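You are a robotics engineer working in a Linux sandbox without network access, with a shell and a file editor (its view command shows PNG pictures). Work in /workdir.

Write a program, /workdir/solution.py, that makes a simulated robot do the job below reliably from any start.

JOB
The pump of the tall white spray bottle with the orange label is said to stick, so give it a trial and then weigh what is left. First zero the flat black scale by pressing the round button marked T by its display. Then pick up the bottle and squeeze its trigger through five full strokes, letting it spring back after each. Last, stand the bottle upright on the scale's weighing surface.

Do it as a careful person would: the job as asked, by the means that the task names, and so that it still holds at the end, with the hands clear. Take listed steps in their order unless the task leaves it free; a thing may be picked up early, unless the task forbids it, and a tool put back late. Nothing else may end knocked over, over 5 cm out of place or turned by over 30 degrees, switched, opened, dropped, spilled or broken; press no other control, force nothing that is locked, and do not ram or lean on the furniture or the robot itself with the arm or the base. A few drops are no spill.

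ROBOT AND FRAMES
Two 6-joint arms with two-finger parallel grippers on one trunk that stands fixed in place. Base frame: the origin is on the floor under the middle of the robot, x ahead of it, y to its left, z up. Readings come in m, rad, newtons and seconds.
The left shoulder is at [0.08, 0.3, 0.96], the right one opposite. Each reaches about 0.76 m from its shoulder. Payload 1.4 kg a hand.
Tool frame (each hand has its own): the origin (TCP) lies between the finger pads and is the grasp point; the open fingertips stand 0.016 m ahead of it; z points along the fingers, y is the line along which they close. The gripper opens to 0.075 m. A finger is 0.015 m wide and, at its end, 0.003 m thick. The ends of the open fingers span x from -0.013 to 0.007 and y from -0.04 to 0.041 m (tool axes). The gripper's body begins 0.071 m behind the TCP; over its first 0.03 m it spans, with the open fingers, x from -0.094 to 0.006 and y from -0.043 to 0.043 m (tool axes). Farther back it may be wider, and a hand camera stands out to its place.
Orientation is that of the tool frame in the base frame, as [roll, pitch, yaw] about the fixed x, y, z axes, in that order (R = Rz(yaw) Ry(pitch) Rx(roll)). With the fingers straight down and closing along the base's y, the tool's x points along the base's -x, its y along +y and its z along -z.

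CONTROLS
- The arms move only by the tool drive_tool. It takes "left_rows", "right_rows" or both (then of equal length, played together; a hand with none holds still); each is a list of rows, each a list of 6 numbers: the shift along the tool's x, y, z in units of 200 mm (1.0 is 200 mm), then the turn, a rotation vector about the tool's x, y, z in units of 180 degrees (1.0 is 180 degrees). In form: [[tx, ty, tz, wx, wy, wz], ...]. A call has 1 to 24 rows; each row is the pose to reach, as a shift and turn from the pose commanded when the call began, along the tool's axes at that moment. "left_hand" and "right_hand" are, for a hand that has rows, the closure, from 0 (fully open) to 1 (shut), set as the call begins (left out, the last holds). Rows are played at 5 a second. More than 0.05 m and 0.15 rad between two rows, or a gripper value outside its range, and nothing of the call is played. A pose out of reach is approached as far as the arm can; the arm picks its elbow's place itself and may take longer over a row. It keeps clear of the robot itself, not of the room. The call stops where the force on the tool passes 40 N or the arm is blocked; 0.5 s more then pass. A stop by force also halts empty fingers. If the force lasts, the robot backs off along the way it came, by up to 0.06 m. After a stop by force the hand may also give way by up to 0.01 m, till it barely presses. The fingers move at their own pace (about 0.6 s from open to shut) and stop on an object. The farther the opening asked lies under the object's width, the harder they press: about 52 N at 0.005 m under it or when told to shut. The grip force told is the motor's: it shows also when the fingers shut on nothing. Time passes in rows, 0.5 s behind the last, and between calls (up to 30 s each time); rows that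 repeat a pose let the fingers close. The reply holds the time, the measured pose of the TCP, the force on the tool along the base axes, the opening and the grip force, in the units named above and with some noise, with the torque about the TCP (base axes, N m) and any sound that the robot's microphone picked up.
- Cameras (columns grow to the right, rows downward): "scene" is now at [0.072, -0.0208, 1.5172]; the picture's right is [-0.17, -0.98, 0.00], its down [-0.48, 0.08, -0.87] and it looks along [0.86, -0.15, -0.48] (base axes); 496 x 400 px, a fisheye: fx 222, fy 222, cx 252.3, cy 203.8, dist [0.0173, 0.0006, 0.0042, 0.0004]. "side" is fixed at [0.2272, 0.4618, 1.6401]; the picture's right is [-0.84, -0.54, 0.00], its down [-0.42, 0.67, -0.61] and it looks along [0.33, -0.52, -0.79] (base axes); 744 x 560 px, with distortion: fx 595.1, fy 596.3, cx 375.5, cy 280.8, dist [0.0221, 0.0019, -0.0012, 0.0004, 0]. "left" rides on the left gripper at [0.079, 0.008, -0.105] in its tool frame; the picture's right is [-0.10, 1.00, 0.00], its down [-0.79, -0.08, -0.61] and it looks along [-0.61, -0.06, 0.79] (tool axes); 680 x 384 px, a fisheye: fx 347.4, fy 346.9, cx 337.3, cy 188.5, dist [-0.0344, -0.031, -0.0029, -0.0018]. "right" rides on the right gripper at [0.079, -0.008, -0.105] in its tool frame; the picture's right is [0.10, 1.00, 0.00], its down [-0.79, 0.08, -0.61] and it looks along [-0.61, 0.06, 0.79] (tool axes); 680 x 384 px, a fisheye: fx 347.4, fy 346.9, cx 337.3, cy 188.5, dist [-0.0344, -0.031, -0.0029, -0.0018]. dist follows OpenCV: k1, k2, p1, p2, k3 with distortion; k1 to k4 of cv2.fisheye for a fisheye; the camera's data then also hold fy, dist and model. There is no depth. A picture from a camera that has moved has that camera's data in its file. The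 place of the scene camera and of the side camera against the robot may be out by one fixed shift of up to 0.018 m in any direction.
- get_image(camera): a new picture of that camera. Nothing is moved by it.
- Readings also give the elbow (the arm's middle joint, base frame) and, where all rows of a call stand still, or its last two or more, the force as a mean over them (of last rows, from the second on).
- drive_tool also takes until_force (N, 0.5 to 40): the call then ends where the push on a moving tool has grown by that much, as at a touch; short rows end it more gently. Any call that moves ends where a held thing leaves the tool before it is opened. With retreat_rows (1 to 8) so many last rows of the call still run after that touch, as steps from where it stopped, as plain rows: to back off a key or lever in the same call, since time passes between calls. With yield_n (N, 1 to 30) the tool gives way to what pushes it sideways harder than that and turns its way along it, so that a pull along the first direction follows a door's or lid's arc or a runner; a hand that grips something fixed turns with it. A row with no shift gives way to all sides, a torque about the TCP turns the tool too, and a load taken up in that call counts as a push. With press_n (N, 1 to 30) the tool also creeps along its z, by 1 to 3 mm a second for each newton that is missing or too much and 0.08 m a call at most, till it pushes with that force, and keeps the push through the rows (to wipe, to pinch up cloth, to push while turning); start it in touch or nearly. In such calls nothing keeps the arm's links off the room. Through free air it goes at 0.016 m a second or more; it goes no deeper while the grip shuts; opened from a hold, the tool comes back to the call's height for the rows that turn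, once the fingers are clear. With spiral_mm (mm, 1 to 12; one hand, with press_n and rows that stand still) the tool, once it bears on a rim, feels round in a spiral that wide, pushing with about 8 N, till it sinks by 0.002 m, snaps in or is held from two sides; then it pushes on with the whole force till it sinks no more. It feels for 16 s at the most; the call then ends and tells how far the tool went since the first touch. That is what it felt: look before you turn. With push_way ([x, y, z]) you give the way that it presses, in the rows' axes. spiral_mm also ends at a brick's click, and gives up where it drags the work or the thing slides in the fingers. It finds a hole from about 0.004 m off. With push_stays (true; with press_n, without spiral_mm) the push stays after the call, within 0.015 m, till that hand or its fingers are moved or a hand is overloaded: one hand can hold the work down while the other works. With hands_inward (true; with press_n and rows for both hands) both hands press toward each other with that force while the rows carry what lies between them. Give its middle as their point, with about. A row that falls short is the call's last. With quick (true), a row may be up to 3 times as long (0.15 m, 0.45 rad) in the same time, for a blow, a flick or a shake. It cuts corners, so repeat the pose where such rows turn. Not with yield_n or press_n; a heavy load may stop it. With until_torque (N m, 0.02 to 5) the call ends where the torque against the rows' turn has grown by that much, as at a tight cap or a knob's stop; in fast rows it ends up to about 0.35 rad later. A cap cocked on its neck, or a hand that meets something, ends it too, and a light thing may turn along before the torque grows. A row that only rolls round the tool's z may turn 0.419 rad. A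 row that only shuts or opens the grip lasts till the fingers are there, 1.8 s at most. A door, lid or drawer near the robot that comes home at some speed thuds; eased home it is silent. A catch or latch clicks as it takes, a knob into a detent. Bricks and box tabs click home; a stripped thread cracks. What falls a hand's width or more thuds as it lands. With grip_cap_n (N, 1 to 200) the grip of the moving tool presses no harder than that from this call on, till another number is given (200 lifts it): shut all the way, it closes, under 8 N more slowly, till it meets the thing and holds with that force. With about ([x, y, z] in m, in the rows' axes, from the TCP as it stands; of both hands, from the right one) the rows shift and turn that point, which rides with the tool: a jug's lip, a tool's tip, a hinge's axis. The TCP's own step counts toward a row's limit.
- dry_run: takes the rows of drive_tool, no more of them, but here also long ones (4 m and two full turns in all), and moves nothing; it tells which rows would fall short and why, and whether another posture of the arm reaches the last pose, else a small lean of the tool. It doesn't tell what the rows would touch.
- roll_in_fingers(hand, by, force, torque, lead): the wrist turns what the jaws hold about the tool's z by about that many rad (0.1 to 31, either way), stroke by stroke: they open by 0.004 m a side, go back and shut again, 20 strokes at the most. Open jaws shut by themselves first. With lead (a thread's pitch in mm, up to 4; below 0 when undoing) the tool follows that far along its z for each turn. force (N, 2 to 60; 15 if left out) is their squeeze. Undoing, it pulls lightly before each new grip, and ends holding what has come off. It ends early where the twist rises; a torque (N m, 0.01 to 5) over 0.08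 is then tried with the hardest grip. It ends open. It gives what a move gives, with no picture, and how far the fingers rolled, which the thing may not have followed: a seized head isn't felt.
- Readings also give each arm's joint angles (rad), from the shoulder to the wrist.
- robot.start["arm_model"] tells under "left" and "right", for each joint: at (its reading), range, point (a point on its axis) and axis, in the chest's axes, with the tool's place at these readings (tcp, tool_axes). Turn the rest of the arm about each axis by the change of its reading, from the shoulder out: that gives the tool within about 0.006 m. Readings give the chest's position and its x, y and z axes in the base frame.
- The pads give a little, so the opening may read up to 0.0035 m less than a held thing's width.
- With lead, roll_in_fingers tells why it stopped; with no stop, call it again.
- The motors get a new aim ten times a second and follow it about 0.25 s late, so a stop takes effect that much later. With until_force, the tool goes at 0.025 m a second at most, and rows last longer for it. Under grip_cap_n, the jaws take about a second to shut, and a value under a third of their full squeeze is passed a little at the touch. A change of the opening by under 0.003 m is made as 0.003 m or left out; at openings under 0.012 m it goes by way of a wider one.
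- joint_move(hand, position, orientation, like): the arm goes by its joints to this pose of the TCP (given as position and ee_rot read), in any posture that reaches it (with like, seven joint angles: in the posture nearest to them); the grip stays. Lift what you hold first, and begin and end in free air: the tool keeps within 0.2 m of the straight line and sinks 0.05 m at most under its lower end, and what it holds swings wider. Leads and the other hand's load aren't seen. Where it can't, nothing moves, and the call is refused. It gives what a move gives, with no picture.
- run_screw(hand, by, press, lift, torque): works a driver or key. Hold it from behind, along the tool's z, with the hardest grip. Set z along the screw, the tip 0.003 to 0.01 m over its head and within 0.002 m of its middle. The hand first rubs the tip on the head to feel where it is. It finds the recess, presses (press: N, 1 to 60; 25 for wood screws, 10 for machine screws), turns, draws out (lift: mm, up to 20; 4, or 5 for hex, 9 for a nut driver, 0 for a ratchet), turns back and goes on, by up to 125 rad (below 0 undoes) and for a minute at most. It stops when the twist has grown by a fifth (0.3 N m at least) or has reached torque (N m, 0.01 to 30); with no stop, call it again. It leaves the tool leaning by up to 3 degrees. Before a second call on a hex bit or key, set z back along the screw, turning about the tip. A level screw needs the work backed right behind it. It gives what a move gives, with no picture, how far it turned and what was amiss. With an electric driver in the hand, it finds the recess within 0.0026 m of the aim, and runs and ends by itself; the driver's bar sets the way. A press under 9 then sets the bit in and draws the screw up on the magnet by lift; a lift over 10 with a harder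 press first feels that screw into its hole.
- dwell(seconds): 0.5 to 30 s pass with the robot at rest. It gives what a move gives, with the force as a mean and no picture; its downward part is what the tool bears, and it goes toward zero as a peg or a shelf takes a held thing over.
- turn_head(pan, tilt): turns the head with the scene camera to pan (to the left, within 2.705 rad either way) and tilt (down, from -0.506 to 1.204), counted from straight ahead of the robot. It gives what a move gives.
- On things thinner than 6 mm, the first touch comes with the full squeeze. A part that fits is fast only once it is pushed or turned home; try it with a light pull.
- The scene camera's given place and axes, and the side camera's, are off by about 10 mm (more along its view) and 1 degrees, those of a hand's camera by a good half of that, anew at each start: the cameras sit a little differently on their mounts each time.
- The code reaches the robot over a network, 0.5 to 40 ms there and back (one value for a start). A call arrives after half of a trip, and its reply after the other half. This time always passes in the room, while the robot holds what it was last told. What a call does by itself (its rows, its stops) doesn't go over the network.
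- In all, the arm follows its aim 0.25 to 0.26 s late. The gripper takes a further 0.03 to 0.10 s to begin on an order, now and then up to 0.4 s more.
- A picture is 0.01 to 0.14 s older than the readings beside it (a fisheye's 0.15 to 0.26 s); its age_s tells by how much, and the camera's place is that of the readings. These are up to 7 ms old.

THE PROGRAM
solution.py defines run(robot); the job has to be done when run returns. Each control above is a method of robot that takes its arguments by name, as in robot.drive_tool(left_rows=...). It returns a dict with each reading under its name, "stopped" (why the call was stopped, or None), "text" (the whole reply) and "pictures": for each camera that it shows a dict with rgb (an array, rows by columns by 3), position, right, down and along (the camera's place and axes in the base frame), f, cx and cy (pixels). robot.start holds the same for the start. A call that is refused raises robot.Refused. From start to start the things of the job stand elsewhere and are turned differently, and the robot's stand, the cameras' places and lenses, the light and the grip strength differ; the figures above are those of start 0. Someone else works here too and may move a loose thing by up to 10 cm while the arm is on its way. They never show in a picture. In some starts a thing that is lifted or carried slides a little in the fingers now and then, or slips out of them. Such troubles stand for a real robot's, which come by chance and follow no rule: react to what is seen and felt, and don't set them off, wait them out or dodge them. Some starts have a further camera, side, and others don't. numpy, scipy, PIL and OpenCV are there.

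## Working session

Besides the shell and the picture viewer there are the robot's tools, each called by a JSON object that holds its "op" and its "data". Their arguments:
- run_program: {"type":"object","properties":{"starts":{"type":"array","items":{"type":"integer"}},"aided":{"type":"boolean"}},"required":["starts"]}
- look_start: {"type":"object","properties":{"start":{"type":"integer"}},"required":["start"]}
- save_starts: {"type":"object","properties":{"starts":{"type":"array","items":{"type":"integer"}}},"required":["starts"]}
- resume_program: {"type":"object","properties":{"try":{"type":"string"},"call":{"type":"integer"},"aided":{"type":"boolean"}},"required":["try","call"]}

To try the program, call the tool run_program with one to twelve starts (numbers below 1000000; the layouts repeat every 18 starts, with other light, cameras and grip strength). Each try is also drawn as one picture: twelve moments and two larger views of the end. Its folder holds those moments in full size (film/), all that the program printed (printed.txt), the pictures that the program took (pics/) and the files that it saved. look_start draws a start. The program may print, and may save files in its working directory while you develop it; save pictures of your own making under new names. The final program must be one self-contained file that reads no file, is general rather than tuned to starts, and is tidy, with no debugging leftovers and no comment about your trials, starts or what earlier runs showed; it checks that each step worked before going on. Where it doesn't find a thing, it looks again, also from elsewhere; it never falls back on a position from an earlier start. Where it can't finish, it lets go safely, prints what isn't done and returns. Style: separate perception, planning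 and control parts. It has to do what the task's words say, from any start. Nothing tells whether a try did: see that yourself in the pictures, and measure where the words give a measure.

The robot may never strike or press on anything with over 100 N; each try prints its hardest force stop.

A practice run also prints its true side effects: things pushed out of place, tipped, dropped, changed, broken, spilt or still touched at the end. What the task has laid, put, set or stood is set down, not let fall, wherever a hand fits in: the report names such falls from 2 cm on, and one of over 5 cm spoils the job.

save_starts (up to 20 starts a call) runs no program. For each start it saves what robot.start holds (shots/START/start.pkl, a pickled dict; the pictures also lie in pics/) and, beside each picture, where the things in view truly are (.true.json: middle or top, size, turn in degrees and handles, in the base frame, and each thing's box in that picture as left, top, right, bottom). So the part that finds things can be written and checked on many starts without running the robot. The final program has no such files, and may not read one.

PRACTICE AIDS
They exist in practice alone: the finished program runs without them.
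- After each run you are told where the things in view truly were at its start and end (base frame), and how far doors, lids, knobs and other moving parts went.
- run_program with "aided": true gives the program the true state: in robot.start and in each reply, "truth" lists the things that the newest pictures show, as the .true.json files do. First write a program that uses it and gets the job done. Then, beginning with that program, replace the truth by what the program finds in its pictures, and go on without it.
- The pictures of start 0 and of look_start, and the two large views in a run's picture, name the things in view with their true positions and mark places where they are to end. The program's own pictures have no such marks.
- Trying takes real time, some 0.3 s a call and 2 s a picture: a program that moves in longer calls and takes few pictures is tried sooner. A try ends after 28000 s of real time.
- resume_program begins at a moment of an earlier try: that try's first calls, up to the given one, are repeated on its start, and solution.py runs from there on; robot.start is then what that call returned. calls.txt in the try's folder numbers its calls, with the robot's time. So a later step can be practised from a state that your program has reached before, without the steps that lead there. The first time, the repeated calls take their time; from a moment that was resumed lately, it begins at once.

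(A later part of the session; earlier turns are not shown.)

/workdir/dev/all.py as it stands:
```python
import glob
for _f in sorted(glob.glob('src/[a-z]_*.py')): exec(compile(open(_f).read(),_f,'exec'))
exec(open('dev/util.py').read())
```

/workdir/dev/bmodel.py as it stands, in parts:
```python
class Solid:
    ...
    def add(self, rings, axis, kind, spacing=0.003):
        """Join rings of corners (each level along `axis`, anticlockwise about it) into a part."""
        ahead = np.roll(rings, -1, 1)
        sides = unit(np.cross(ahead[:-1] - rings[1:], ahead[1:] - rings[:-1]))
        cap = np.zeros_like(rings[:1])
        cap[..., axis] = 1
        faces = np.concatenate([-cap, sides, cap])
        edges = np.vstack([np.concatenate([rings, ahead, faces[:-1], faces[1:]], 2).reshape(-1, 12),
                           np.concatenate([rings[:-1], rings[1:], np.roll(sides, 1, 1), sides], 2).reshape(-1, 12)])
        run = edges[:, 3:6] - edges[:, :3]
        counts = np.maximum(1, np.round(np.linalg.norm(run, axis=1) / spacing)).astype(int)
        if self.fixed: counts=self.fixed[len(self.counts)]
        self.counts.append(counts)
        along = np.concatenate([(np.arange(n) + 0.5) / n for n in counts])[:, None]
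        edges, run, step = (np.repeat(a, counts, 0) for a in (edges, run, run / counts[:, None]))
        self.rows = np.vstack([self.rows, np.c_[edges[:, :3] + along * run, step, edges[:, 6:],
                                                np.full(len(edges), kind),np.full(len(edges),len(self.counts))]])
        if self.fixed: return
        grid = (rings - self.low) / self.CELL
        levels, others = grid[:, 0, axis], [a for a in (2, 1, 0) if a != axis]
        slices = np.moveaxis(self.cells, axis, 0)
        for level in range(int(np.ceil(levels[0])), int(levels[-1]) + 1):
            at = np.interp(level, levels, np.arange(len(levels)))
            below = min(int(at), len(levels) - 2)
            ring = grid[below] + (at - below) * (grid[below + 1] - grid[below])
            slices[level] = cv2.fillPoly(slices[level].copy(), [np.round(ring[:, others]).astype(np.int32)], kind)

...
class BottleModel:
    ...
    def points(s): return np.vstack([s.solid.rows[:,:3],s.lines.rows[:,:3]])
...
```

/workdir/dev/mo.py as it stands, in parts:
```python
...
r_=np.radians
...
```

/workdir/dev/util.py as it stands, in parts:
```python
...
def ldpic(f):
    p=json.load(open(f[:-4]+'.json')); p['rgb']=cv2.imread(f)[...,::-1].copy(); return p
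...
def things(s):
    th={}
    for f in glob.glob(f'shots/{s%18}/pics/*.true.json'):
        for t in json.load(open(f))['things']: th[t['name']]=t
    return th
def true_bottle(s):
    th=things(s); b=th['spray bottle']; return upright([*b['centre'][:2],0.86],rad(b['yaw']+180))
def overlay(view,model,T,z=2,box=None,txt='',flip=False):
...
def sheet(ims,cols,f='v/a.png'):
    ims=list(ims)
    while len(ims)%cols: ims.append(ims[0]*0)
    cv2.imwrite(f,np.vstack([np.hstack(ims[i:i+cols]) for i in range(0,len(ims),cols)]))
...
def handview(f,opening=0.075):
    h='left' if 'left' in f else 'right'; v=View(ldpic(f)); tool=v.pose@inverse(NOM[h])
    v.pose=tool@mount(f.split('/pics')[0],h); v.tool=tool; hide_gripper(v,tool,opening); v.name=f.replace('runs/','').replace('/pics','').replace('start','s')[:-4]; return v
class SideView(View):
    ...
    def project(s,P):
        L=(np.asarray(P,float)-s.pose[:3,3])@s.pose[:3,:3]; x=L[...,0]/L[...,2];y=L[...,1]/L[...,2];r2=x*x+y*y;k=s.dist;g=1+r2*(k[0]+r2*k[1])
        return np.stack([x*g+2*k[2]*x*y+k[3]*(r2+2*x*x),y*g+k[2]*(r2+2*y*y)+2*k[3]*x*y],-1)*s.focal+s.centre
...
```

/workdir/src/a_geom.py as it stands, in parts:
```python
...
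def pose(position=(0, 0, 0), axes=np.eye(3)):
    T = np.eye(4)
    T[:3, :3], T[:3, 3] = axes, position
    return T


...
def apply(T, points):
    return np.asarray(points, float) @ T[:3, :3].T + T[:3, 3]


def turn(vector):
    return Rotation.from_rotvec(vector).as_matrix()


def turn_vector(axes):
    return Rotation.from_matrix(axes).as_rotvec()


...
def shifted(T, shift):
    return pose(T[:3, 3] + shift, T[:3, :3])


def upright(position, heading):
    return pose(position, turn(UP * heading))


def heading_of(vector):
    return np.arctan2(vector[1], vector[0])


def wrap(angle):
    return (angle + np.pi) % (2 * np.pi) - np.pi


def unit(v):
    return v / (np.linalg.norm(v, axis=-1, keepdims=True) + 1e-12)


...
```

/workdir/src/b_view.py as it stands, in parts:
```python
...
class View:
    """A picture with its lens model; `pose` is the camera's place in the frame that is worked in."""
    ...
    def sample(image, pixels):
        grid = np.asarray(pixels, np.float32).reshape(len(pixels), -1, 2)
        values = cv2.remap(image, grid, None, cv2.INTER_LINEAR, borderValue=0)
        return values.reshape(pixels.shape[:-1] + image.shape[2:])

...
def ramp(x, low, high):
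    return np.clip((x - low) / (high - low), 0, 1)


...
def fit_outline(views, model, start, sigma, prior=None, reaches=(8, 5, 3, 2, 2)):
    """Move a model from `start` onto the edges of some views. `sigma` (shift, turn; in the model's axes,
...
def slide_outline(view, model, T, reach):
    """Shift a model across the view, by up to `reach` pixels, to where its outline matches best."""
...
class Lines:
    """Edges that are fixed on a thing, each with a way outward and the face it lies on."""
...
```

View /workdir/v/a.png

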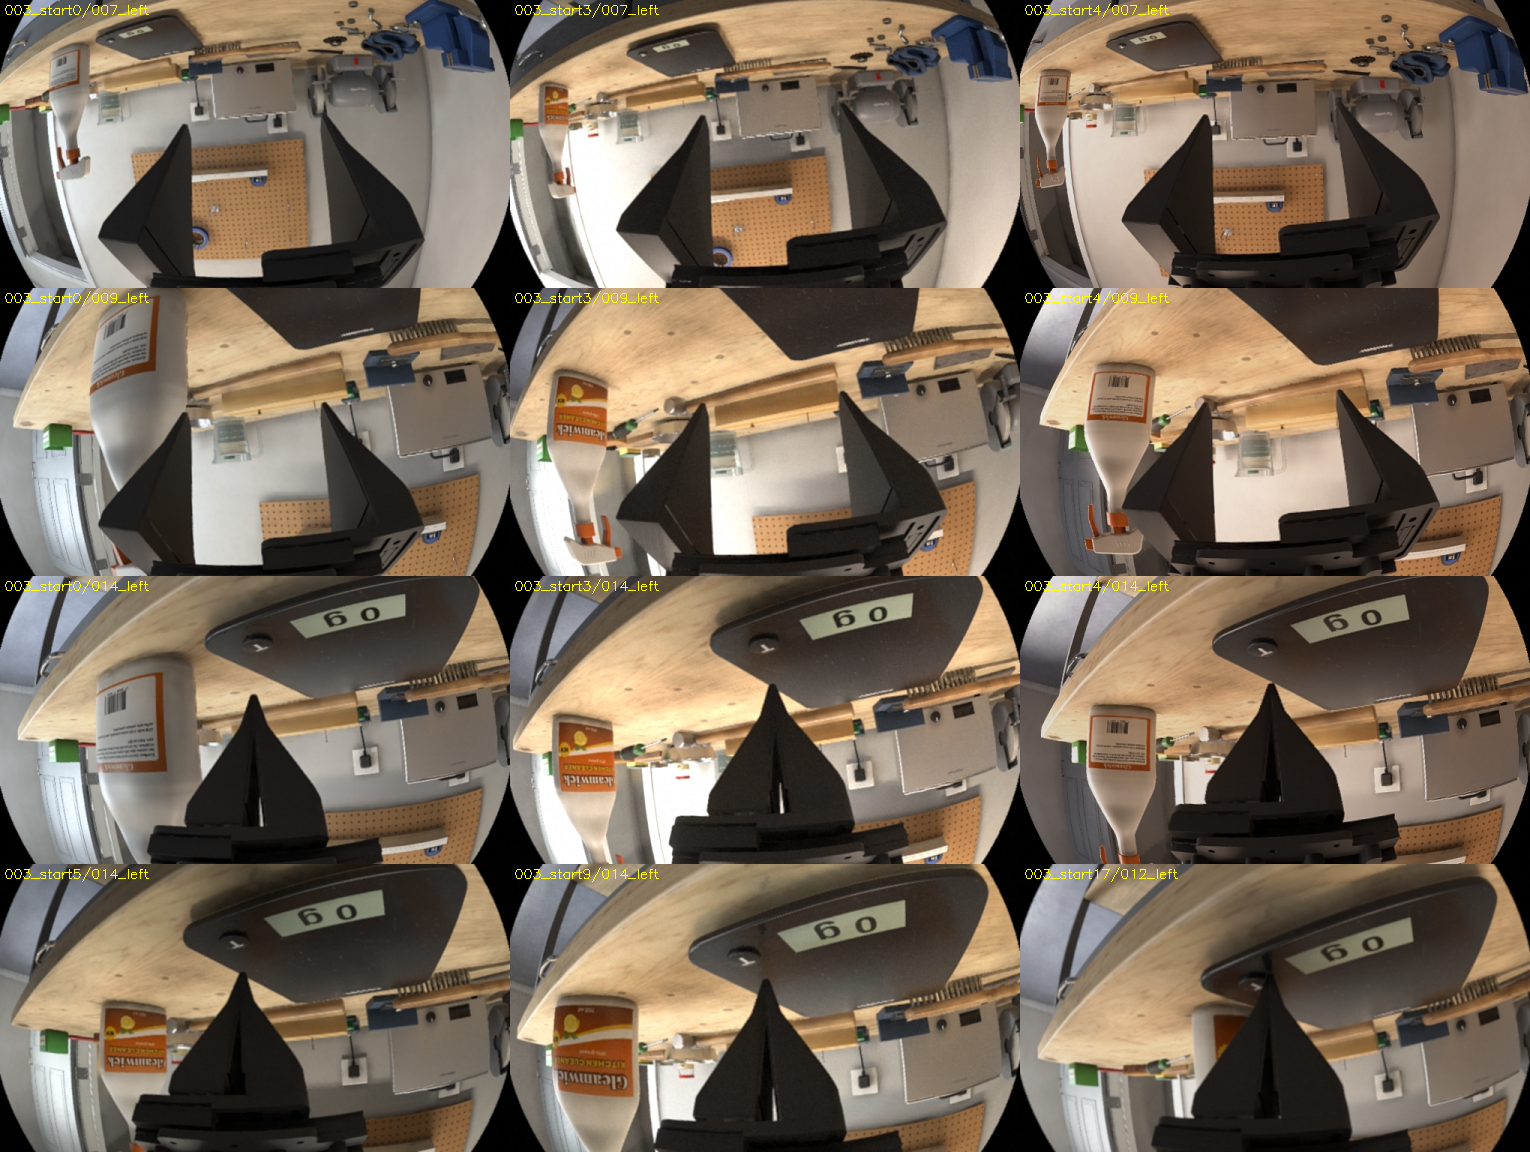

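View /workdir/v/b.png

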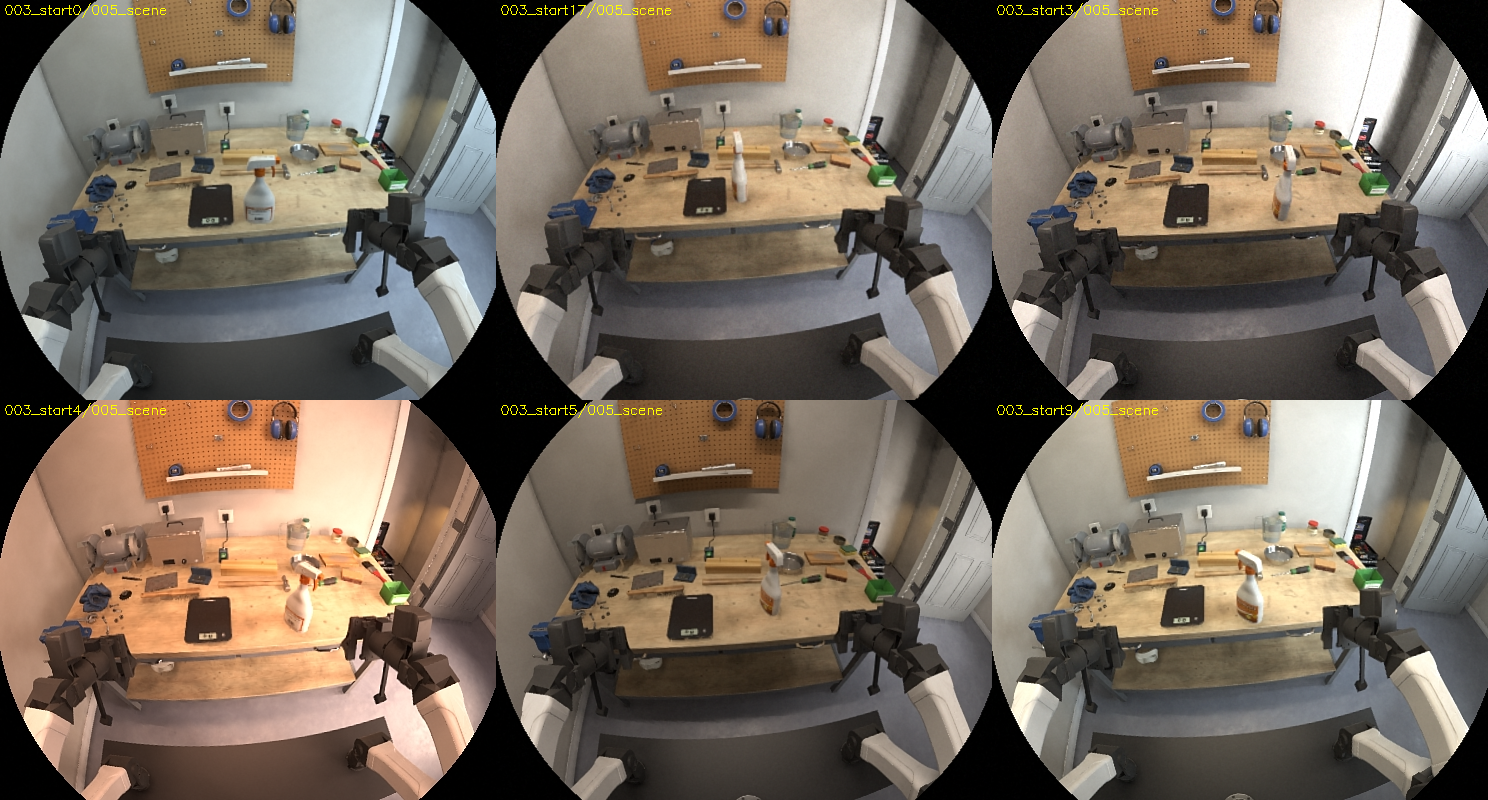

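```bash
cd /workdir && cat > src/d_things.py <<'E'
class Solid:
    """Lofted parts, whose outline depends on where they are seen from."""
    CELL = 0.001

    def __init__(self, low, high):
        self.low = np.array(low)
        self.cells = np.zeros(np.ceil((high - self.low) / self.CELL).astype(int), np.uint8)
        self.rows = np.zeros((0, 13))

    def add(self, rings, axis, kind, spacing):
        """Join rings of corners (each level along `axis`, anticlockwise about it) into a part."""
        ahead = np.roll(rings, -1, 1)
        sides = unit(np.cross(ahead[:-1] - rings[1:], ahead[1:] - rings[:-1]))
        cap = np.zeros_like(rings[:1])
        cap[..., axis] = 1
        faces = np.concatenate([-cap, sides, cap])
        edges = np.vstack([np.concatenate([rings, ahead, faces[:-1], faces[1:]], 2).reshape(-1, 12),
                           np.concatenate([rings[:-1], rings[1:], np.roll(sides, 1, 1), sides], 2).reshape(-1, 12)])
        run = edges[:, 3:6] - edges[:, :3]
        counts = np.maximum(1, np.round(np.linalg.norm(run, axis=1) / spacing)).astype(int)
        along = np.concatenate([(np.arange(n) + 0.5) / n for n in counts])[:, None]
        edges, run, step = (np.repeat(a, counts, 0) for a in (edges, run, run / counts[:, None]))
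        self.rows = np.vstack([self.rows, np.c_[edges[:, :3] + along * run, step, edges[:, 6:],
                                                np.full(len(edges), kind)]])
        grid = (rings - self.low) / self.CELL
        levels, others = grid[:, 0, axis], [a for a in (2, 1, 0) if a != axis]
        slices = np.moveaxis(self.cells, axis, 0)
        for level in range(int(np.ceil(levels[0])), int(levels[-1]) + 1):
            at = np.interp(level, levels, np.arange(len(levels)))
            below = min(int(at), len(levels) - 2)
            ring = grid[below] + (at - below) * (grid[below + 1] - grid[below])
            slices[level] = cv2.fillPoly(slices[level].copy(), [np.round(ring[:, others]).astype(np.int32)], kind)

    def first_met(self, points, ways):
        """The kind of part that a ray from each point meets first (0 for none)."""
        path = points[:, None] + np.arange(0, 0.2, 0.0025)[:, None] * ways[:, None]
        cells = np.clip(np.round((path - self.low) / self.CELL).astype(int), 0, np.array(self.cells.shape) - 1)
        met = self.cells[cells[..., 0], cells[..., 1], cells[..., 2]]
        return met[np.arange(len(met)), np.argmax(met > 0, 1)]

    def outline(self, eye):
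        sight = unit(eye - self.rows[:, :3])
        first, second = (np.sum(sight * self.rows[:, i:i + 3], 1, keepdims=True) for i in (6, 9))
        rim = (first * second < 0)[:, 0]
        rows, sight = self.rows[rim], sight[rim]
        normals = unit(rows[:, 6:9] * abs(second[rim]) + rows[:, 9:12] * abs(first[rim]))
        lengths = np.linalg.norm(np.cross(rows[:, 3:6], sight), axis=1)
        kinds, beside = rows[:, 12].astype(int), rows[:, :3] + 0.0018 * normals
        behind = self.first_met(beside, -sight)
        normals[behind == ORANGE] *= -1
        shows = (self.first_met(beside, sight) == 0) & (behind != kinds)
        kinds[behind == ORANGE] = ORANGE
        return rows[shows, :3], normals[shows], kinds[shows], lengths[shows]


def oval(length, width, z, angles, power=2.0):
    """Points of a level oval, given in mm; a greater power makes it squarer."""
    cos, sin = np.cos(angles), np.sin(angles)
    return np.c_[length * np.sign(cos) * abs(cos) ** (2 / power), width * np.sign(sin) * abs(sin) ** (2 / power),
                 np.full(len(cos), z)] / 1000


def oval_rings(sections, corners):
    angles = (np.arange(corners) + 0.5) * 2 * np.pi / corners
    return np.array([oval(length, width, z, angles, power) for z, length, width, power in sections])


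def plate_rings(profile, half_width):
    """Two rings from a side profile (x, z; clockwise), given in mm."""
    return np.array([[(x, y, z) for x, z in profile] for y in (-half_width, half_width)]) / 1000


class BottleModel:
    """The spray bottle: origin under its foot, x along the nozzle, z up. Shapes are in mm."""
    BODY = [(0, 48.7, 24.7, 2.6), (4, 51.4, 27.4, 2.6), (12, 52.1, 29, 2.6), (50, 53, 29, 2.6), (90, 52.6, 29, 2.6),
            (104, 51.9, 28.3, 2.6), (116, 47.9, 26.2, 2.4), (128, 41.3, 22.6, 2.2), (140, 35, 20, 2),
            (152, 28.6, 20.4, 2), (164, 22.1, 19.8, 2), (174, 16.7, 16.8, 2), (184, 13.6, 13.8, 2),
            (196, 13.4, 13.5, 2), (212, 13.6, 13.5, 2)]
    COLLAR = [(208.4, 16.1, 16.1, 2), (226.6, 16.1, 16.1, 2)]
    STEM = [(226.6, 10.3, 10.3, 2), (241, 10.3, 10.3, 2)]
    TRIGGER = [(31, 245.3), (39.3, 247.4), (46.3, 220.8), (43.3, 201.8), (38.6, 201.4), (39.2, 222.9)]
    NOZZLE = [(42.1, 252.4), (42.1, 266.9), (57.1, 266.9), (57.1, 252.4)]
    HEAD = [(-39.2, 230.5), (-31.9, 258.1), (-28, 263.7), (-21.7, 266.6), (42.6, 270), (43.6, 249.5), (11.8, 239.3),
            (-15.6, 237.6), (-32.9, 226.1)]
    LABELS = [(1, 48.8, 14.5, 100.9), (-1, 45, 16.4, 87.5)]
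    pivot = np.array([0, 0, 0.2])

    def __init__(self):
        self.solid = Solid((-0.06, -0.034, -0.003), (0.065, 0.034, 0.276))
        self.solid.add(oval_rings(self.BODY, 28), 2, WHITE, 0.004)
        self.solid.add(oval_rings(self.COLLAR, 20), 2, ORANGE, 0.002)
        self.solid.add(oval_rings(self.STEM, 16), 2, ORANGE, 0.002)
        self.solid.add(plate_rings(self.TRIGGER, 6.1), 1, ORANGE, 0.002)
        self.solid.add(plate_rings(self.NOZZLE, 7.1), 1, ORANGE, 0.002)
        self.solid.add(plate_rings(self.HEAD, 10.9), 1, WHITE, 0.0025)
        self.lines = Lines()
        _, length, width, power = self.BODY[3]
        for side, half, low, high in self.LABELS:
            x = np.linspace(-half, half, 19)
            y = side * width * (1 - abs(x / length) ** power) ** (1 / power)
            frame = np.vstack([np.c_[x, y, np.full(19, low)], np.c_[x, y, np.full(19, high)][::-1]]) / 1000
            self.lines.add(frame, lambda p: p * [0, 1, 0] + 0.05 * UP, ORANGE, closed=True, spacing=0.005,
                           face=lambda p: unit(np.sign(p) * abs(p) ** (power - 1) / [length ** power, width ** power, np.inf] * 1e6))
        z, radius = self.COLLAR[0][:2]
        self.lines.add(oval(radius, radius, z, np.arange(24) * np.pi / 12), lambda p: p + UP, ORANGE,
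                       face=lambda p: unit(p * [1, 1, 0]), closed=True, spacing=0.005)

    def outline(self, eye):
        printed = self.lines.outline(eye)
        sight = unit(eye - printed[0])
        shows = self.solid.first_met(printed[0] + 0.004 * sight + 0.002 * unit(printed[0] * [1, 1, 0]), sight) == 0
        return tuple(np.concatenate([a, b[shows]]) for a, b in zip(self.solid.outline(eye), printed))


class ScaleModel(Lines):
    """The scale: origin in the middle of its top, x away from the display, z up."""
    HALF, CORNER, HEIGHT = np.array([0.110, 0.085]), 0.018, 0.018
    DISPLAY = np.array([[-0.098, -0.030, 0], [-0.074, -0.030, 0], [-0.074, 0.030, 0], [-0.098, 0.030, 0]])
    BUTTON, BUTTON_RADIUS = np.array([-0.086, -0.055, 0.003]), 0.008
    PAN, PAN_HALF = np.array([0.018, 0, 0]), np.array([0.070, 0.073])
    pivot = BUTTON

    def __init__(self):
        super().__init__()
        angles = (np.arange(4)[:, None] + np.linspace(0.001, 0.999, 5)).ravel() * np.pi / 2
        ways = np.c_[np.cos(angles), np.sin(angles)]
        self.rim = np.c_[np.sign(ways) * (self.HALF - self.CORNER) + self.CORNER * ways, np.zeros(len(ways))]

        def core(p):
            return np.clip(p, np.r_[self.CORNER - self.HALF, -1], np.r_[self.HALF - self.CORNER, 1])

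        self.add(self.rim, lambda p: core(p) - 0.01 * UP, DARK, lambda p: unit(core(p) - p) + 0.2 * UP, True)
        self.add(self.rim - self.HEIGHT * UP, lambda p: core(p) + 0.01 * UP, DARK, lambda p: unit(p - core(p)), True)
        self.add(self.DISPLAY, self.DISPLAY.mean(0), LIGHT, UP, True, spacing=0.0015, weight=3)


BOTTLE, SCALE = BottleModel(), ScaleModel()
E
cat > dev/t1.py <<'E'
exec(open('dev/all.py').read())
def true_scale(s):
    c=things(s)['parts scale']['centre']; return pose([c[0],c[1],0.878])
ims=[]
for s,n in ((0,14),(3,14),(4,14),(5,14),(9,14),(17,12),(0,7),(4,7),(9,12)):
    v=handview(f'runs/003_start{s}/pics/{n:03d}_left.png',0.0 if n>7 else 0.075)
    T=true_scale(s)
    T1=slide_outline(v,SCALE,T,60)
    f=fit_outline([v],SCALE,T1,[0.02]*3+[rad(4)]*3,T,(20,12,8,5,3,2,2))
    print(s,n,round(f.match,2),(apply(f.pose,SCALE.BUTTON)-apply(T,SCALE.BUTTON))*1000,np.degrees(turn_vector(f.pose[:3,:3])),f.spread[:3]*1000,np.degrees(f.spread[3:]))
    im=overlay(v,SCALE,f.pose,2,None,v.name)
    for p in v.project(apply(f.pose,SCALE.BUTTON+oval(8,8,0,np.arange(12)*np.pi/6))): cv2.circle(im,tuple(np.round(p*2+.5).astype(int)),1,(0,0,255),-1)
    ims.append(im[:400,400:1300] if n>7 else im[:400,200:1100])
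sheet(ims[:8],2)
E
python3 dev/t1.py
```

```text
0 14 0.62 [ 1.882  4.713 -9.196] [-0.08   3.853  1.293] [0.399 0.124 0.233] [0.147 0.103 0.235]
3 14 0.59 [ 4.782 -4.376  0.828] [-2.728 -0.166  0.074] [0.447 0.179 0.302] [0.116 0.093 0.183]
4 14 0.64 [ 5.25  -5.977  2.853] [ 0.243 -2.169 -1.197] [0.289 0.131 0.177] [0.099 0.082 0.149]
5 14 0.6 [ 5.813 -4.845  5.733] [-0.905 -2.354  0.676] [0.255 0.135 0.176] [0.092 0.079 0.146]
9 14 0.6 [ -1.591 -12.539  14.221] [-3.217 -3.622  1.219] [0.374 0.108 0.231] [0.15  0.096 0.227]
17 12 0.56 [-0.087 -9.253 10.318] [-4.288 -1.165  1.932] [0.421 0.114 0.211] [0.152 0.141 0.267]
0 7 0.71 [ -2.199  -3.69  -19.684] [-1.257  3.889  0.411] [4.347 2.059 1.632] [0.43  0.292 0.628]
4 7 0.73 [6.133 4.961 0.349] [ 2.263 -1.005 -0.097] [3.448 1.777 1.438] [0.379 0.258 0.555]
9 12 0.65 [  4.382 -15.532  11.555] [-1.917 -3.785  1.873] [0.297 0.187 0.302] [0.136 0.095 0.133]
```

View /workdir/v/a.png

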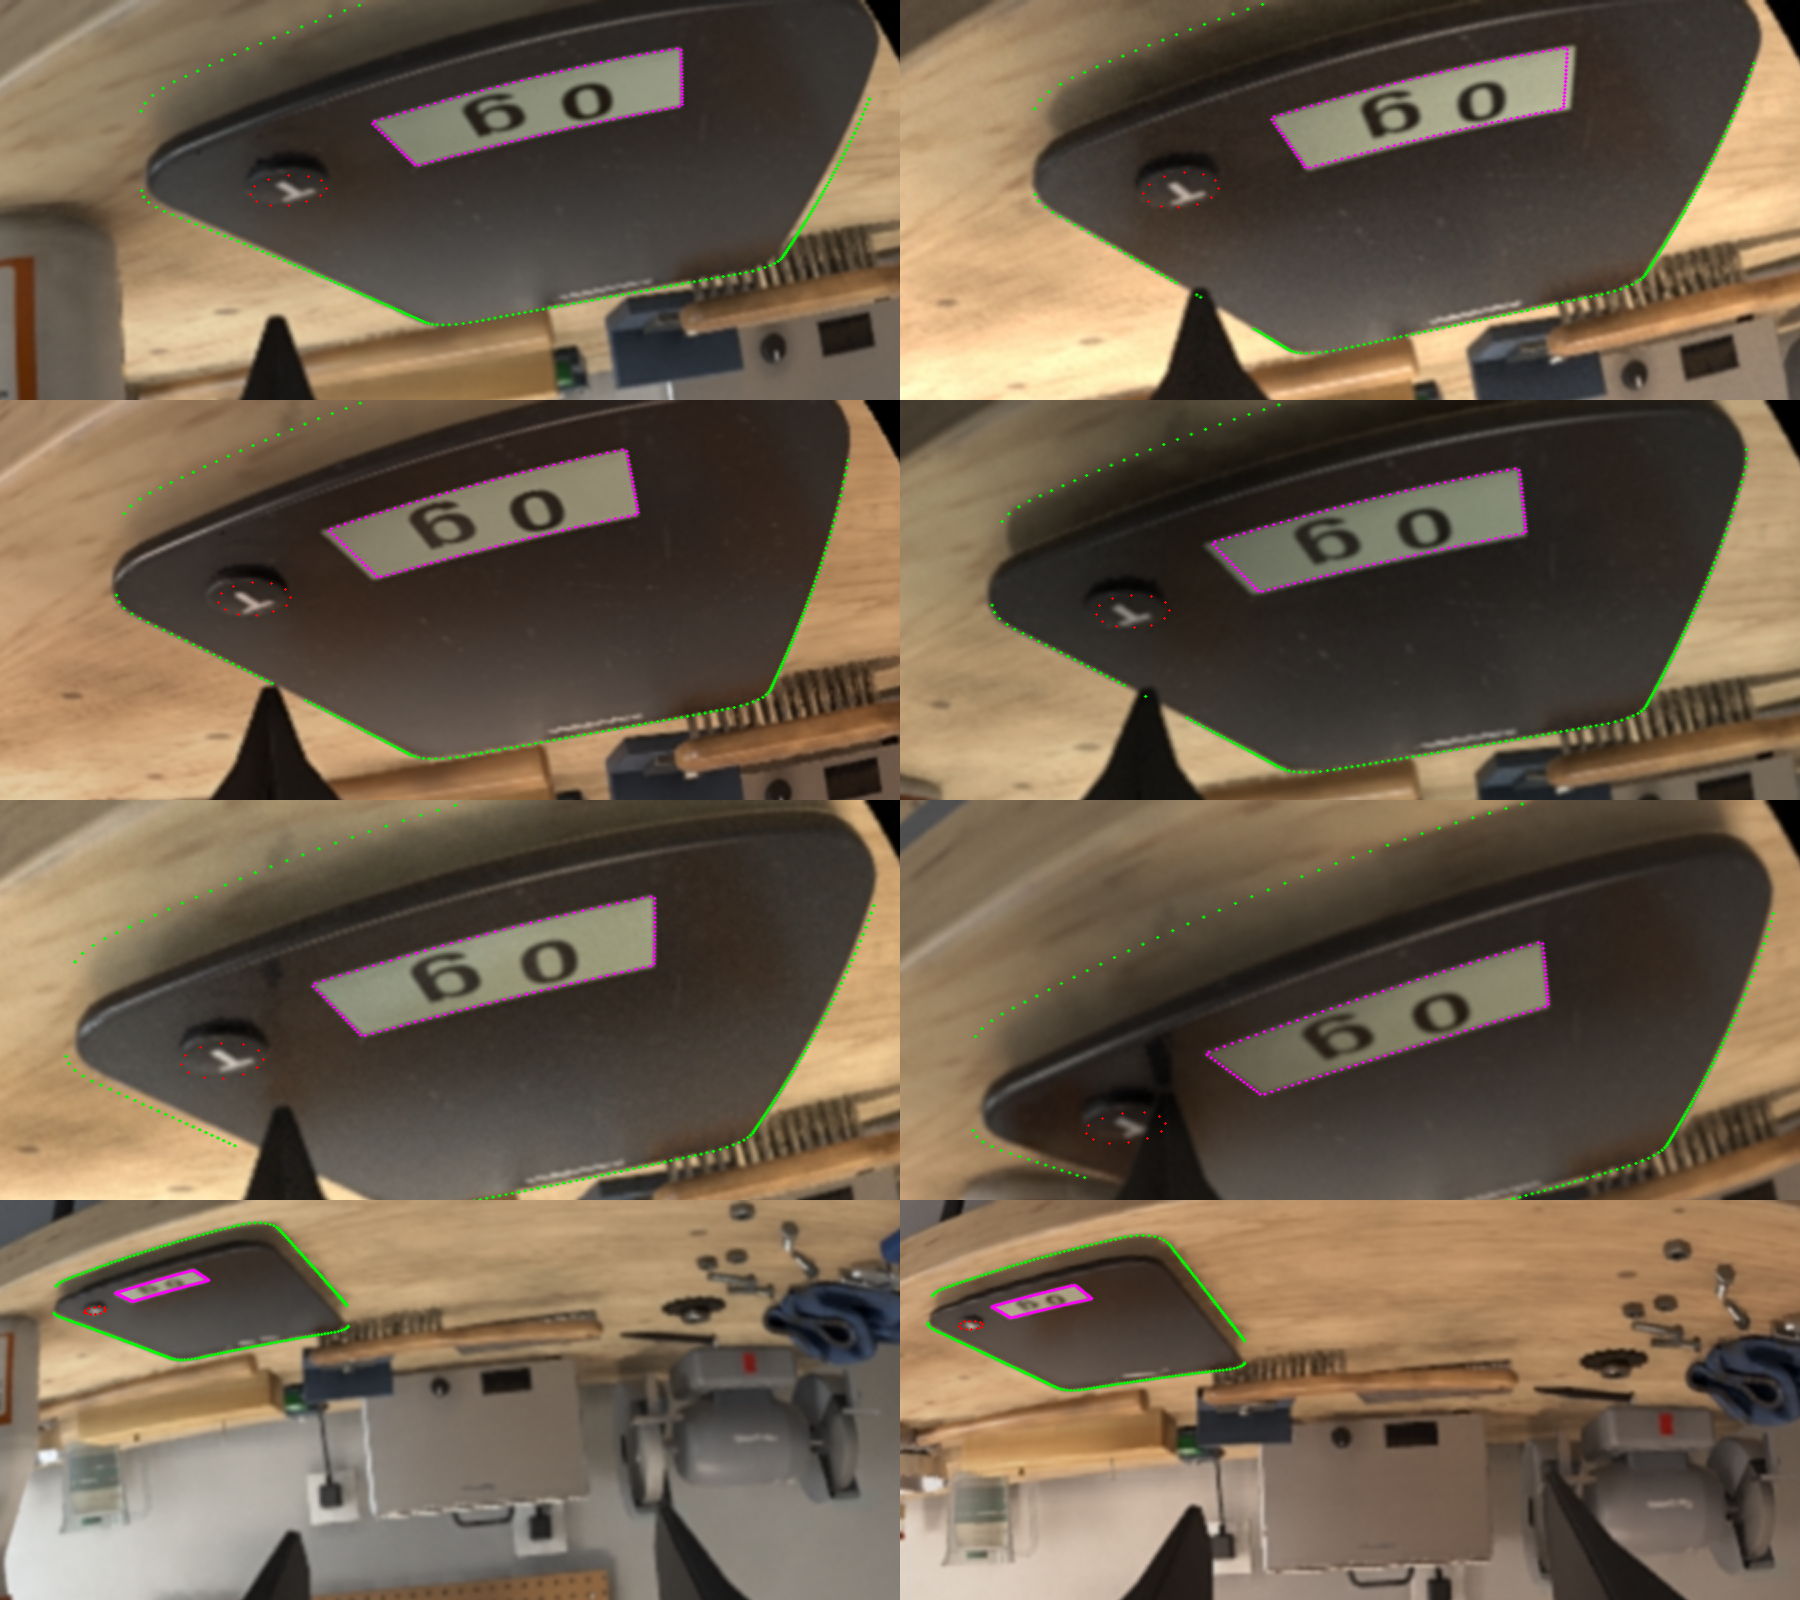

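```bash
cd /workdir && cat > dev/t2.py <<'E'
exec(open('dev/all.py').read())
def true_scale(s):
    c=things(s)['parts scale']['centre']; return pose([c[0],c[1],0.878])
def model(p):
    p=np.array(p)/1000
    class M(ScaleModel):
        HEIGHT=p[0]; CORNER=p[1]
        DISPLAY=np.array([[p[2],-p[4],p[5]],[p[3],-p[4],p[5]],[p[3],p[4],p[5]],[p[2],p[4],p[5]]])
    return M()
V=[];Ts=[]
p=np.array([5,18,-98,-74,30.5,0.0])
M=model(p)
for s,n in ((0,14),(3,14),(4,14),(5,14),(9,14),(17,12),(0,7),(4,7),(9,12),(3,7),(5,7),(9,7)):
    v=handview(f'runs/003_start{s}/pics/{n:03d}_left.png',0.0 if n>7 else 0.075)
    T=true_scale(s); T1=slide_outline(v,M,T,60)
    V.append(v);Ts.append(fit_outline([v],M,T1,[0.02]*3+[rad(4)]*3,T,(20,12,8,5,3,2,2)).pose)
def score(p,upd=False):
    M=model(p); F=[fit_outline([v],M,T,[0.02]*3+[rad(4)]*3,None,(6,3,2)) for v,T in zip(V,Ts)]
    if upd: Ts[:]=[f.pose for f in F]
    return np.mean([f.match for f in F])
best=score(p,True)
for st in (1,0.5,0.5,0.25,0.25):
    for i in range(6):
        for sg in (1,-1):
            while True:
                q=p.copy(); q[i]+=sg*st*(2 if i==1 else 1); sc=score(q)
                if sc>best: p=q; best=score(q,True)
                else: break
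    print(p,best)
M=model(p); ims=[]
for v,T in zip(V,Ts):
    im=overlay(v,M,T,2,None,v.name)
    for q in v.project(apply(T,SCALE.BUTTON+oval(8,8,0,np.arange(12)*np.pi/6))): cv2.circle(im,tuple(np.round(q*2+.5).astype(int)),1,(0,0,255),-1)
    ims.append(im[:380,400:1300])
sheet([ims[i] for i in (0,1,4,5)],2)
E
python3 dev/t2.py
```

```text
[  5.   18.  -99.  -74.   30.5   1. ] 0.6955598942819708
[  4.5  18.  -99.  -74.   30.5   1. ] 0.7023275091465059
[  4.5  18.  -99.  -74.   30.5   1. ] 0.7023275091465059
[  4.75  18.5  -99.   -74.25  30.5    1.  ] 0.7076780475542059
[  4.75  19.   -99.   -74.25  30.5    1.  ] 0.7080411136202885
```

View /workdir/v/a.png

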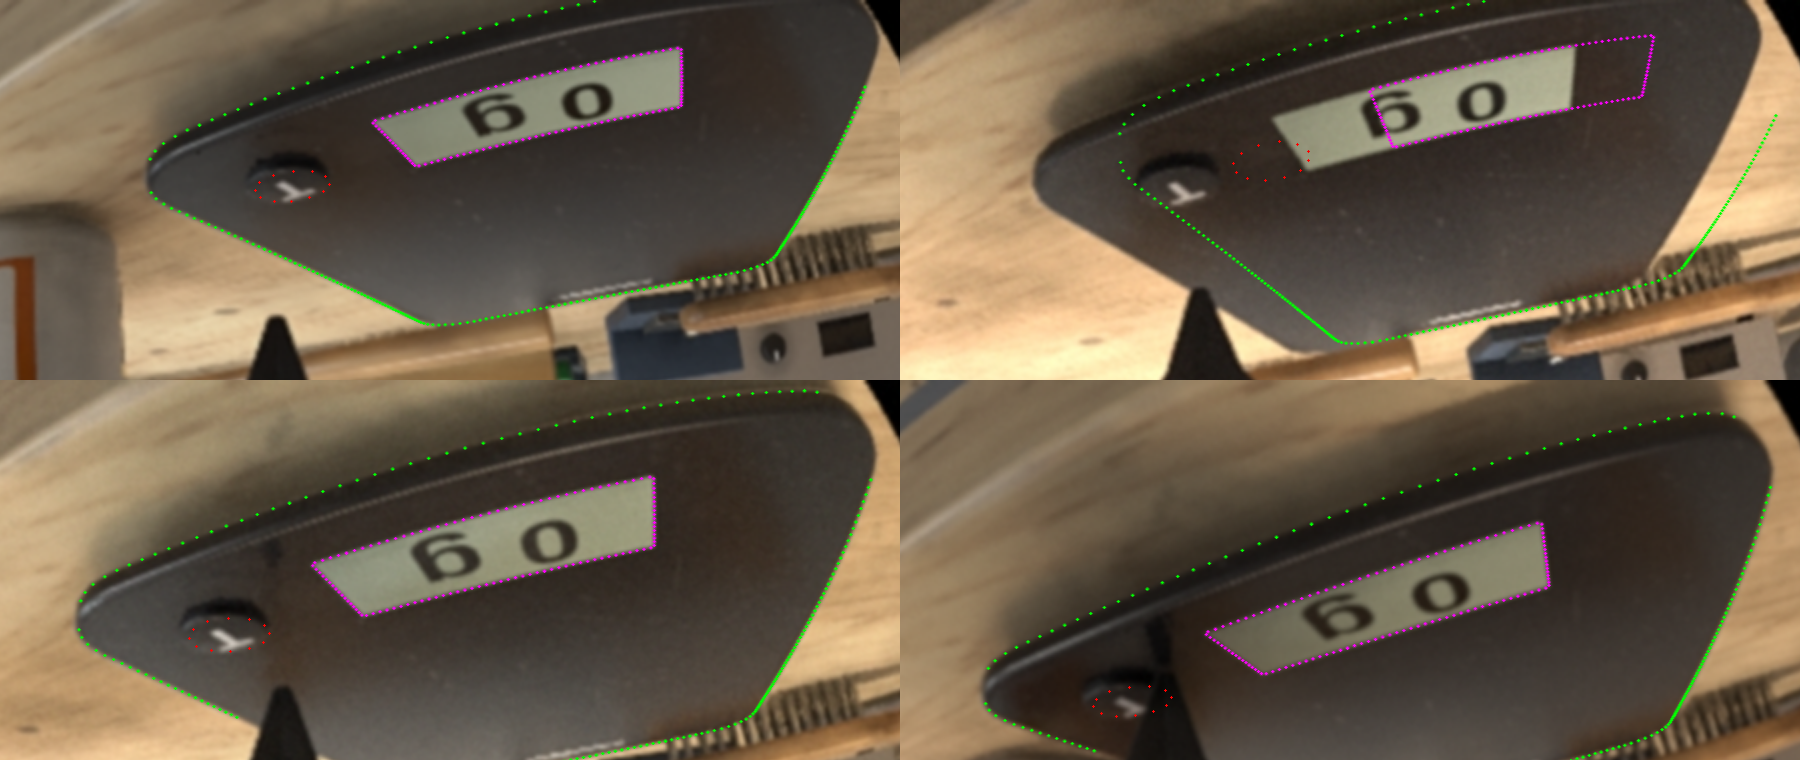

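```bash
cd /workdir && python3 - <<'E'
import re
s=open('src/d_things.py').read()
s=s.replace('''    HALF, CORNER, HEIGHT = np.array([0.110, 0.085]), 0.018, 0.018
    DISPLAY = np.array([[-0.098, -0.030, 0], [-0.074, -0.030, 0], [-0.074, 0.030, 0], [-0.098, 0.030, 0]])
''','''    HALF, CORNER, PLATE, HEIGHT = np.array([0.110, 0.085]), 0.019, 0.0047, 0.018
    DISPLAY = np.array([[-99, -30.5, 1], [-74.2, -30.5, 1], [-74.2, 30.5, 1], [-99, 30.5, 1]]) / 1000
''').replace("self.rim - self.HEIGHT * UP","self.rim - self.PLATE * UP").replace("[length ** power, width ** power, np.inf] * 1e6))","spread))").replace("""        for side, half, low, high in self.LABELS:""","""        spread = np.array([length / 1000, width / 1000, np.inf]) ** power
        for side, half, low, high in self.LABELS:""")
open('src/d_things.py','w').write(s)
E
cat > src/e_search.py <<'E'
def locate(view, model, guess, sigma, slack, turns=(0.0,)):
    """Best fit of a thing that is within about `slack` of a guess, perhaps turned about its z by one of `turns`."""
    sight = apply(guess, model.pivot) - view.pose[:3, 3]
    reach = int(np.clip(slack * view.focal[0] / np.linalg.norm(sight), 6, 70))
    reaches = (12, 8, 5, 3, 2, 2) if reach > 15 else (5, 3, 2, 2)
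    fits = [fit_outline([view], model, guess, sigma, None, reaches)]
    for angle in turns:
        turned = guess @ upright((0, 0, 0), angle)
        for depth in (-0.6, 0.0, 0.6):
            start = slide_outline(view, model, shifted(turned, unit(sight) * depth * slack), reach)
            fits.append(fit_outline([view], model, start, sigma, None, reaches))
    return max(fits, key=lambda fit: fit.match)


def level_grid(height, step):
    """Points of a level plane over the room that the arms work in."""
    x, y = np.meshgrid(np.arange(0.3, 1.0, step), np.arange(-0.6, 0.6, step), indexing="ij")
    return np.stack([x, y, np.full_like(x, height)], -1)


def peaks(score, count, apart):
    """Indices of the highest local maxima of a map."""
    tops = np.argwhere(score >= cv2.dilate(score.astype(np.float32), np.ones((apart, apart))) - 1e-6)
    return tops[np.argsort(-score[tuple(tops.T)])[:count]]


def search_scale(view, heights):
    """Best fit of the scale anywhere in a view, with its top near one of these heights."""
    step, half = 0.005, 32
    spots = np.stack(np.meshgrid(*[np.arange(-half, half + 1) * step] * 2, indexing="ij"), -1)
    seeds = []
    for height in heights:
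        grid = level_grid(height, step)
        plan = view.sample(view.light, view.project(grid))
        for heading in rad(np.arange(-180, 180, 10)):
            local = spots @ turn(UP * heading)[:2, :2]
            dark = np.all(abs(local) < SCALE.HALF, -1)
            around = np.all(abs(local) < SCALE.HALF + 0.02, -1) & ~dark
            display = np.all((local > SCALE.DISPLAY[0, :2]) & (local < SCALE.DISPLAY[2, :2]), -1)
            dark &= ~display
            kernel = 0.7 * around / around.sum() + 0.3 * display / display.sum() - dark / dark.sum()
            score = cv2.filter2D(plan, -1, kernel.astype(np.float32))
            seeds += [(score[i, j], upright(grid[i, j], heading)) for i, j in peaks(score, 2, 15)]
    seeds.sort(key=lambda seed: -seed[0])
    sigma = [0.03, 0.03, 0.03, rad(1), rad(1), rad(10)]
    return max((fit_outline([view], SCALE, T, sigma, None, (6, 4, 3, 2, 2)) for _, T in seeds[:12]),
               key=lambda fit: fit.match)


def search_bottle(view, height):
    """Best fit of the bottle anywhere in a view, standing at about this height."""
    grid = level_grid(height, 0.004)
    white = ramp(-view.warmth, -0.25, -0.08) * ramp(view.light - np.median(view.light[view.free > 0]), -0.6, -0.2)
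    orange = cv2.dilate(ramp(view.warmth, 0.4, 0.8), np.ones((3, 3)))
    side = unit(np.cross(grid - view.pose[:3, 3], UP))

    def probe(image, heights, aside=0.0):
        return np.array([view.sample(image * view.free, view.project(grid + z * UP + aside * side)) for z in heights])

    score = (probe(white, (0.115, 0.135, 0.155, 0.175, 0.26)).mean(0) + 0.4 * probe(orange, (0.21, 0.22)).max(0)
             - 0.25 * sum(probe(white, (0.17, 0.19), aside).mean(0) for aside in (-0.04, 0.04)))
    sigma = [0.015, 0.015, 0.008, rad(1), rad(1), rad(20)]
    fits = []
    for i, j in peaks(score, 6, 9):
        for heading in rad(np.arange(0, 360, 30)):
            start = slide_outline(view, BOTTLE, upright(grid[i, j], heading), 8)
            fits.append(fit_outline([view], BOTTLE, start, sigma, None, (3, 2)))
    fits.sort(key=lambda fit: -fit.match)
    return max((fit_outline([view], BOTTLE, fit.pose, sigma, None, (3, 2, 2, 2)) for fit in fits[:8]),
               key=lambda fit: fit.match)
E
cat > dev/t3.py <<'E'
exec(open('dev/all.py').read())
F=[(s,f'shots/{s}/pics/000_scene.png') for s in map(int,sys.argv[1:])] or [(s,glob.glob(f'shots/{s}/pics/*scene.png')[0]) for s in range(18)]+[(s,f'runs/003_start{s}/pics/005_scene.png') for s in (0,3,4,5,9,17)]
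ims=[]
for s,f in F:
    v=View(ldpic(f)); t=time.time()
    a=search_scale(v,(0.78,0.86,0.94)); t1=time.time()
    b=search_bottle(v,a.pose[2,3]-0.018); t2=time.time()
    c=np.array(things(s)['parts scale']['centre'])+[0,0,.009]; B=true_bottle(s)
    print(s,f'scale {a.match:.2f}',((a.pose[:3,3]-c)*1000).round(),f'{np.degrees(heading_of(a.pose[:3,0])):.0f} bottle {b.match:.2f}',((b.pose[:3,3]-B[:3,3])*1000).round(),f'{np.degrees(wrap(heading_of(b.pose[:3,0])-heading_of(B[:3,0]))):.0f}  {t1-t:.1f} {t2-t1:.1f}')
    ims.append(overlay(v,BOTTLE,b.pose,3,(200,300),f'{s} {b.match:.2f}'))
sheet(ims,8)
E
python3 dev/t3.py
```

```text
0 scale 0.79 [  5. -10.  -8.] 0 bottle 0.43 [-1. -9. -2.] 1  0.3 1.4
1 scale 0.76 [ 2. 21. -3.] 2 bottle 0.46 [ 1. 18. -1.] 0  0.3 1.4
2 scale 0.81 [ 23. -13.  -6.] -0 bottle 0.43 [ 15. -15.   7.] -1  0.3 1.4
3 scale 0.74 [ 8. -4.  2.] -0 bottle 0.40 [-1. -5. -3.] -1  0.3 1.5
4 scale 0.84 [-10.   3. -23.] 0 bottle 0.20 [ 230. -390.    2.] 117  0.3 1.5
5 scale 0.73 [ 17.   7. -14.] 1 bottle 0.44 [ 19.   4. -15.] 1  0.3 1.4
6 scale 0.80 [ -2. -11.  -7.] -1 bottle 0.27 [ -7. -13.  -5.] -1  0.3 1.4
7 scale 0.08 [-355.  535.   62.] 120 bottle 0.21 [-111.   42.   64.] -2  0.2 1.4
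8 scale 0.74 [ 1. 30.  9.] 0 bottle 0.37 [-1. 27. 14.] 0  0.3 1.4
9 scale 0.00 [-355.  435.   62.] 130 bottle 0.27 [-60.  19.  64.] -6  0.2 1.4
10 scale 0.14 [-380.   89. -105.] 11 bottle 0.26 [ 142.  -31. -110.] 6  0.3 1.4
11 scale 0.78 [15.  7. -5.] -1 bottle 0.35 [-0.  6.  5.] 1  0.3 1.4
12 scale 0.77 [ -5.   6. -16.] -0 bottle 0.33 [ -4.   3. -16.] -0  0.3 1.4
13 scale 0.81 [ -6.  24. -11.] 1 bottle 0.48 [ -5.  19. -13.] -1  0.3 1.4
14 scale 0.81 [ 30. -13.   3.] 0 bottle 0.37 [ 22. -12.  10.] -1  0.3 1.4
15 scale 0.11 [-353.  320.  -96.] 151 bottle 0.28 [ 74. -53. -93.] 13  0.3 1.4
16 scale 0.73 [ -6. -13. -23.] -0 bottle 0.42 [-10. -14. -17.] -0  0.3 1.4
17 scale 0.76 [14.  5. -9.] -0 bottle 0.34 [ 5.  4. -3.] -0  0.3 1.4
0 scale 0.80 [ 4. -7. -7.] 0 bottle 0.43 [-1. -7. -1.] 3  0.3 1.4
3 scale 0.73 [8. 4. 2.] -0 bottle 0.35 [-12.   7.   9.] -0  0.3 1.4
4 scale 0.85 [ -7.   3. -21.] 0 bottle 0.42 [-10.   3. -17.] 0  0.3 1.4
5 scale 0.76 [ 13.   4. -17.] -0 bottle 0.43 [  8.   4. -16.] -0  0.3 1.4
9 scale 0.83 [ 23.  24. -18.] 1 bottle 0.53 [14. 19. -8.] 1  0.3 1.4
17 scale 0.79 [ 13.   2. -13.] -0 bottle 0.33 [ 6.  2. -8.] -0  0.3 1.4
```

```bash
cd /workdir && python3 - <<'E'
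s=open('src/e_search.py').read()
s=s.replace('''    seeds = []
    for height in heights:
        grid = level_grid(height, step)
        plan = view.sample(view.light, view.project(grid))
        for heading in rad(np.arange(-180, 180, 10)):
''','''    headings, sigma = rad(np.arange(-180, 180, 10)), [0.03, 0.03, 0.03, rad(1), rad(1), rad(10)]
    fits = []
    for height in heights:
        grid = level_grid(height, step)
        pixels = view.project(grid)
        shows, plan = view.sample(view.free, pixels) > 0.99, view.sample(view.light, pixels)
        plan = np.where(shows, plan, np.median(plan[shows]))
        scores = []
        for heading in headings:
''').replace('''            score = cv2.filter2D(plan, -1, kernel.astype(np.float32))
            seeds += [(score[i, j], upright(grid[i, j], heading)) for i, j in peaks(score, 2, 15)]
    seeds.sort(key=lambda seed: -seed[0])
    sigma = [0.03, 0.03, 0.03, rad(1), rad(1), rad(10)]
    return max((fit_outline([view], SCALE, T, sigma, None, (6, 4, 3, 2, 2)) for _, T in seeds[:12]),
               key=lambda fit: fit.match)
''','''            scores.append(cv2.filter2D(plan, -1, kernel.astype(np.float32)))
        scores = np.array(scores)
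        for i, j in peaks(scores.max(0), 6, 15):
            for k in np.argsort(-scores[:, i, j])[:3]:
                fits.append(fit_outline([view], SCALE, upright(grid[i, j], headings[k]), sigma, None, (6, 4, 3, 2, 2)))
    return max(fits, key=lambda fit: fit.match)
''')
open('src/e_search.py','w').write(s)
E
python3 dev/t3.py 4 7 9 10 15 6 12 17; python3 - <<'E'
exec(open('/workdir/dev/all.py').read())
ims=[]
for s in (4,6,12,17,0,2):
    v=View(ldpic(f'shots/{s}/pics/000_scene.png')); c=v.project(apply(true_bottle(s),[0,0,.14])); x,y=int(c[0]),int(c[1])
    a=v.rgb[y-50:y+50,x-35:x+35,::-1].astype(np.uint8); w=np.clip(v.warmth[y-50:y+50,x-35:x+35]*200+60,0,255).astype(np.uint8)
    ims.append(cv2.resize(np.vstack([a,cv2.applyColorMap(w,cv2.COLORMAP_JET)]),None,fx=4,fy=4,interpolation=cv2.INTER_NEAREST))
sheet(ims,6,'v/b.png')
E
```

```text
4 scale 0.84 [-10.   3. -23.] 0 bottle 0.20 [ 230. -390.    2.] 117  0.6 1.4
7 scale 0.81 [ 6. 22. -7.] -0 bottle 0.34 [-3. 22. -2.] -0  0.6 1.3
9 scale 0.81 [ 24.  17. -14.] 1 bottle 0.50 [20. 12. -7.] 1  0.6 1.3
10 scale 0.73 [15.  4.  2.] -1 bottle 0.47 [6. 3. 3.] -1  0.6 1.3
15 scale 0.74 [-11. -16. -22.] -0 bottle 0.42 [ -7. -20. -19.] 4  0.6 1.3
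6 scale 0.81 [ -2. -11.  -7.] -0 bottle 0.28 [ -7. -14.  -6.] -1  0.6 1.4
12 scale 0.77 [ -5.   6. -16.] -0 bottle 0.33 [ -4.   3. -16.] -0  0.6 1.4
17 scale 0.76 [13.  4. -9.] -0 bottle 0.34 [ 4.  4. -2.] -0  0.6 1.4
```

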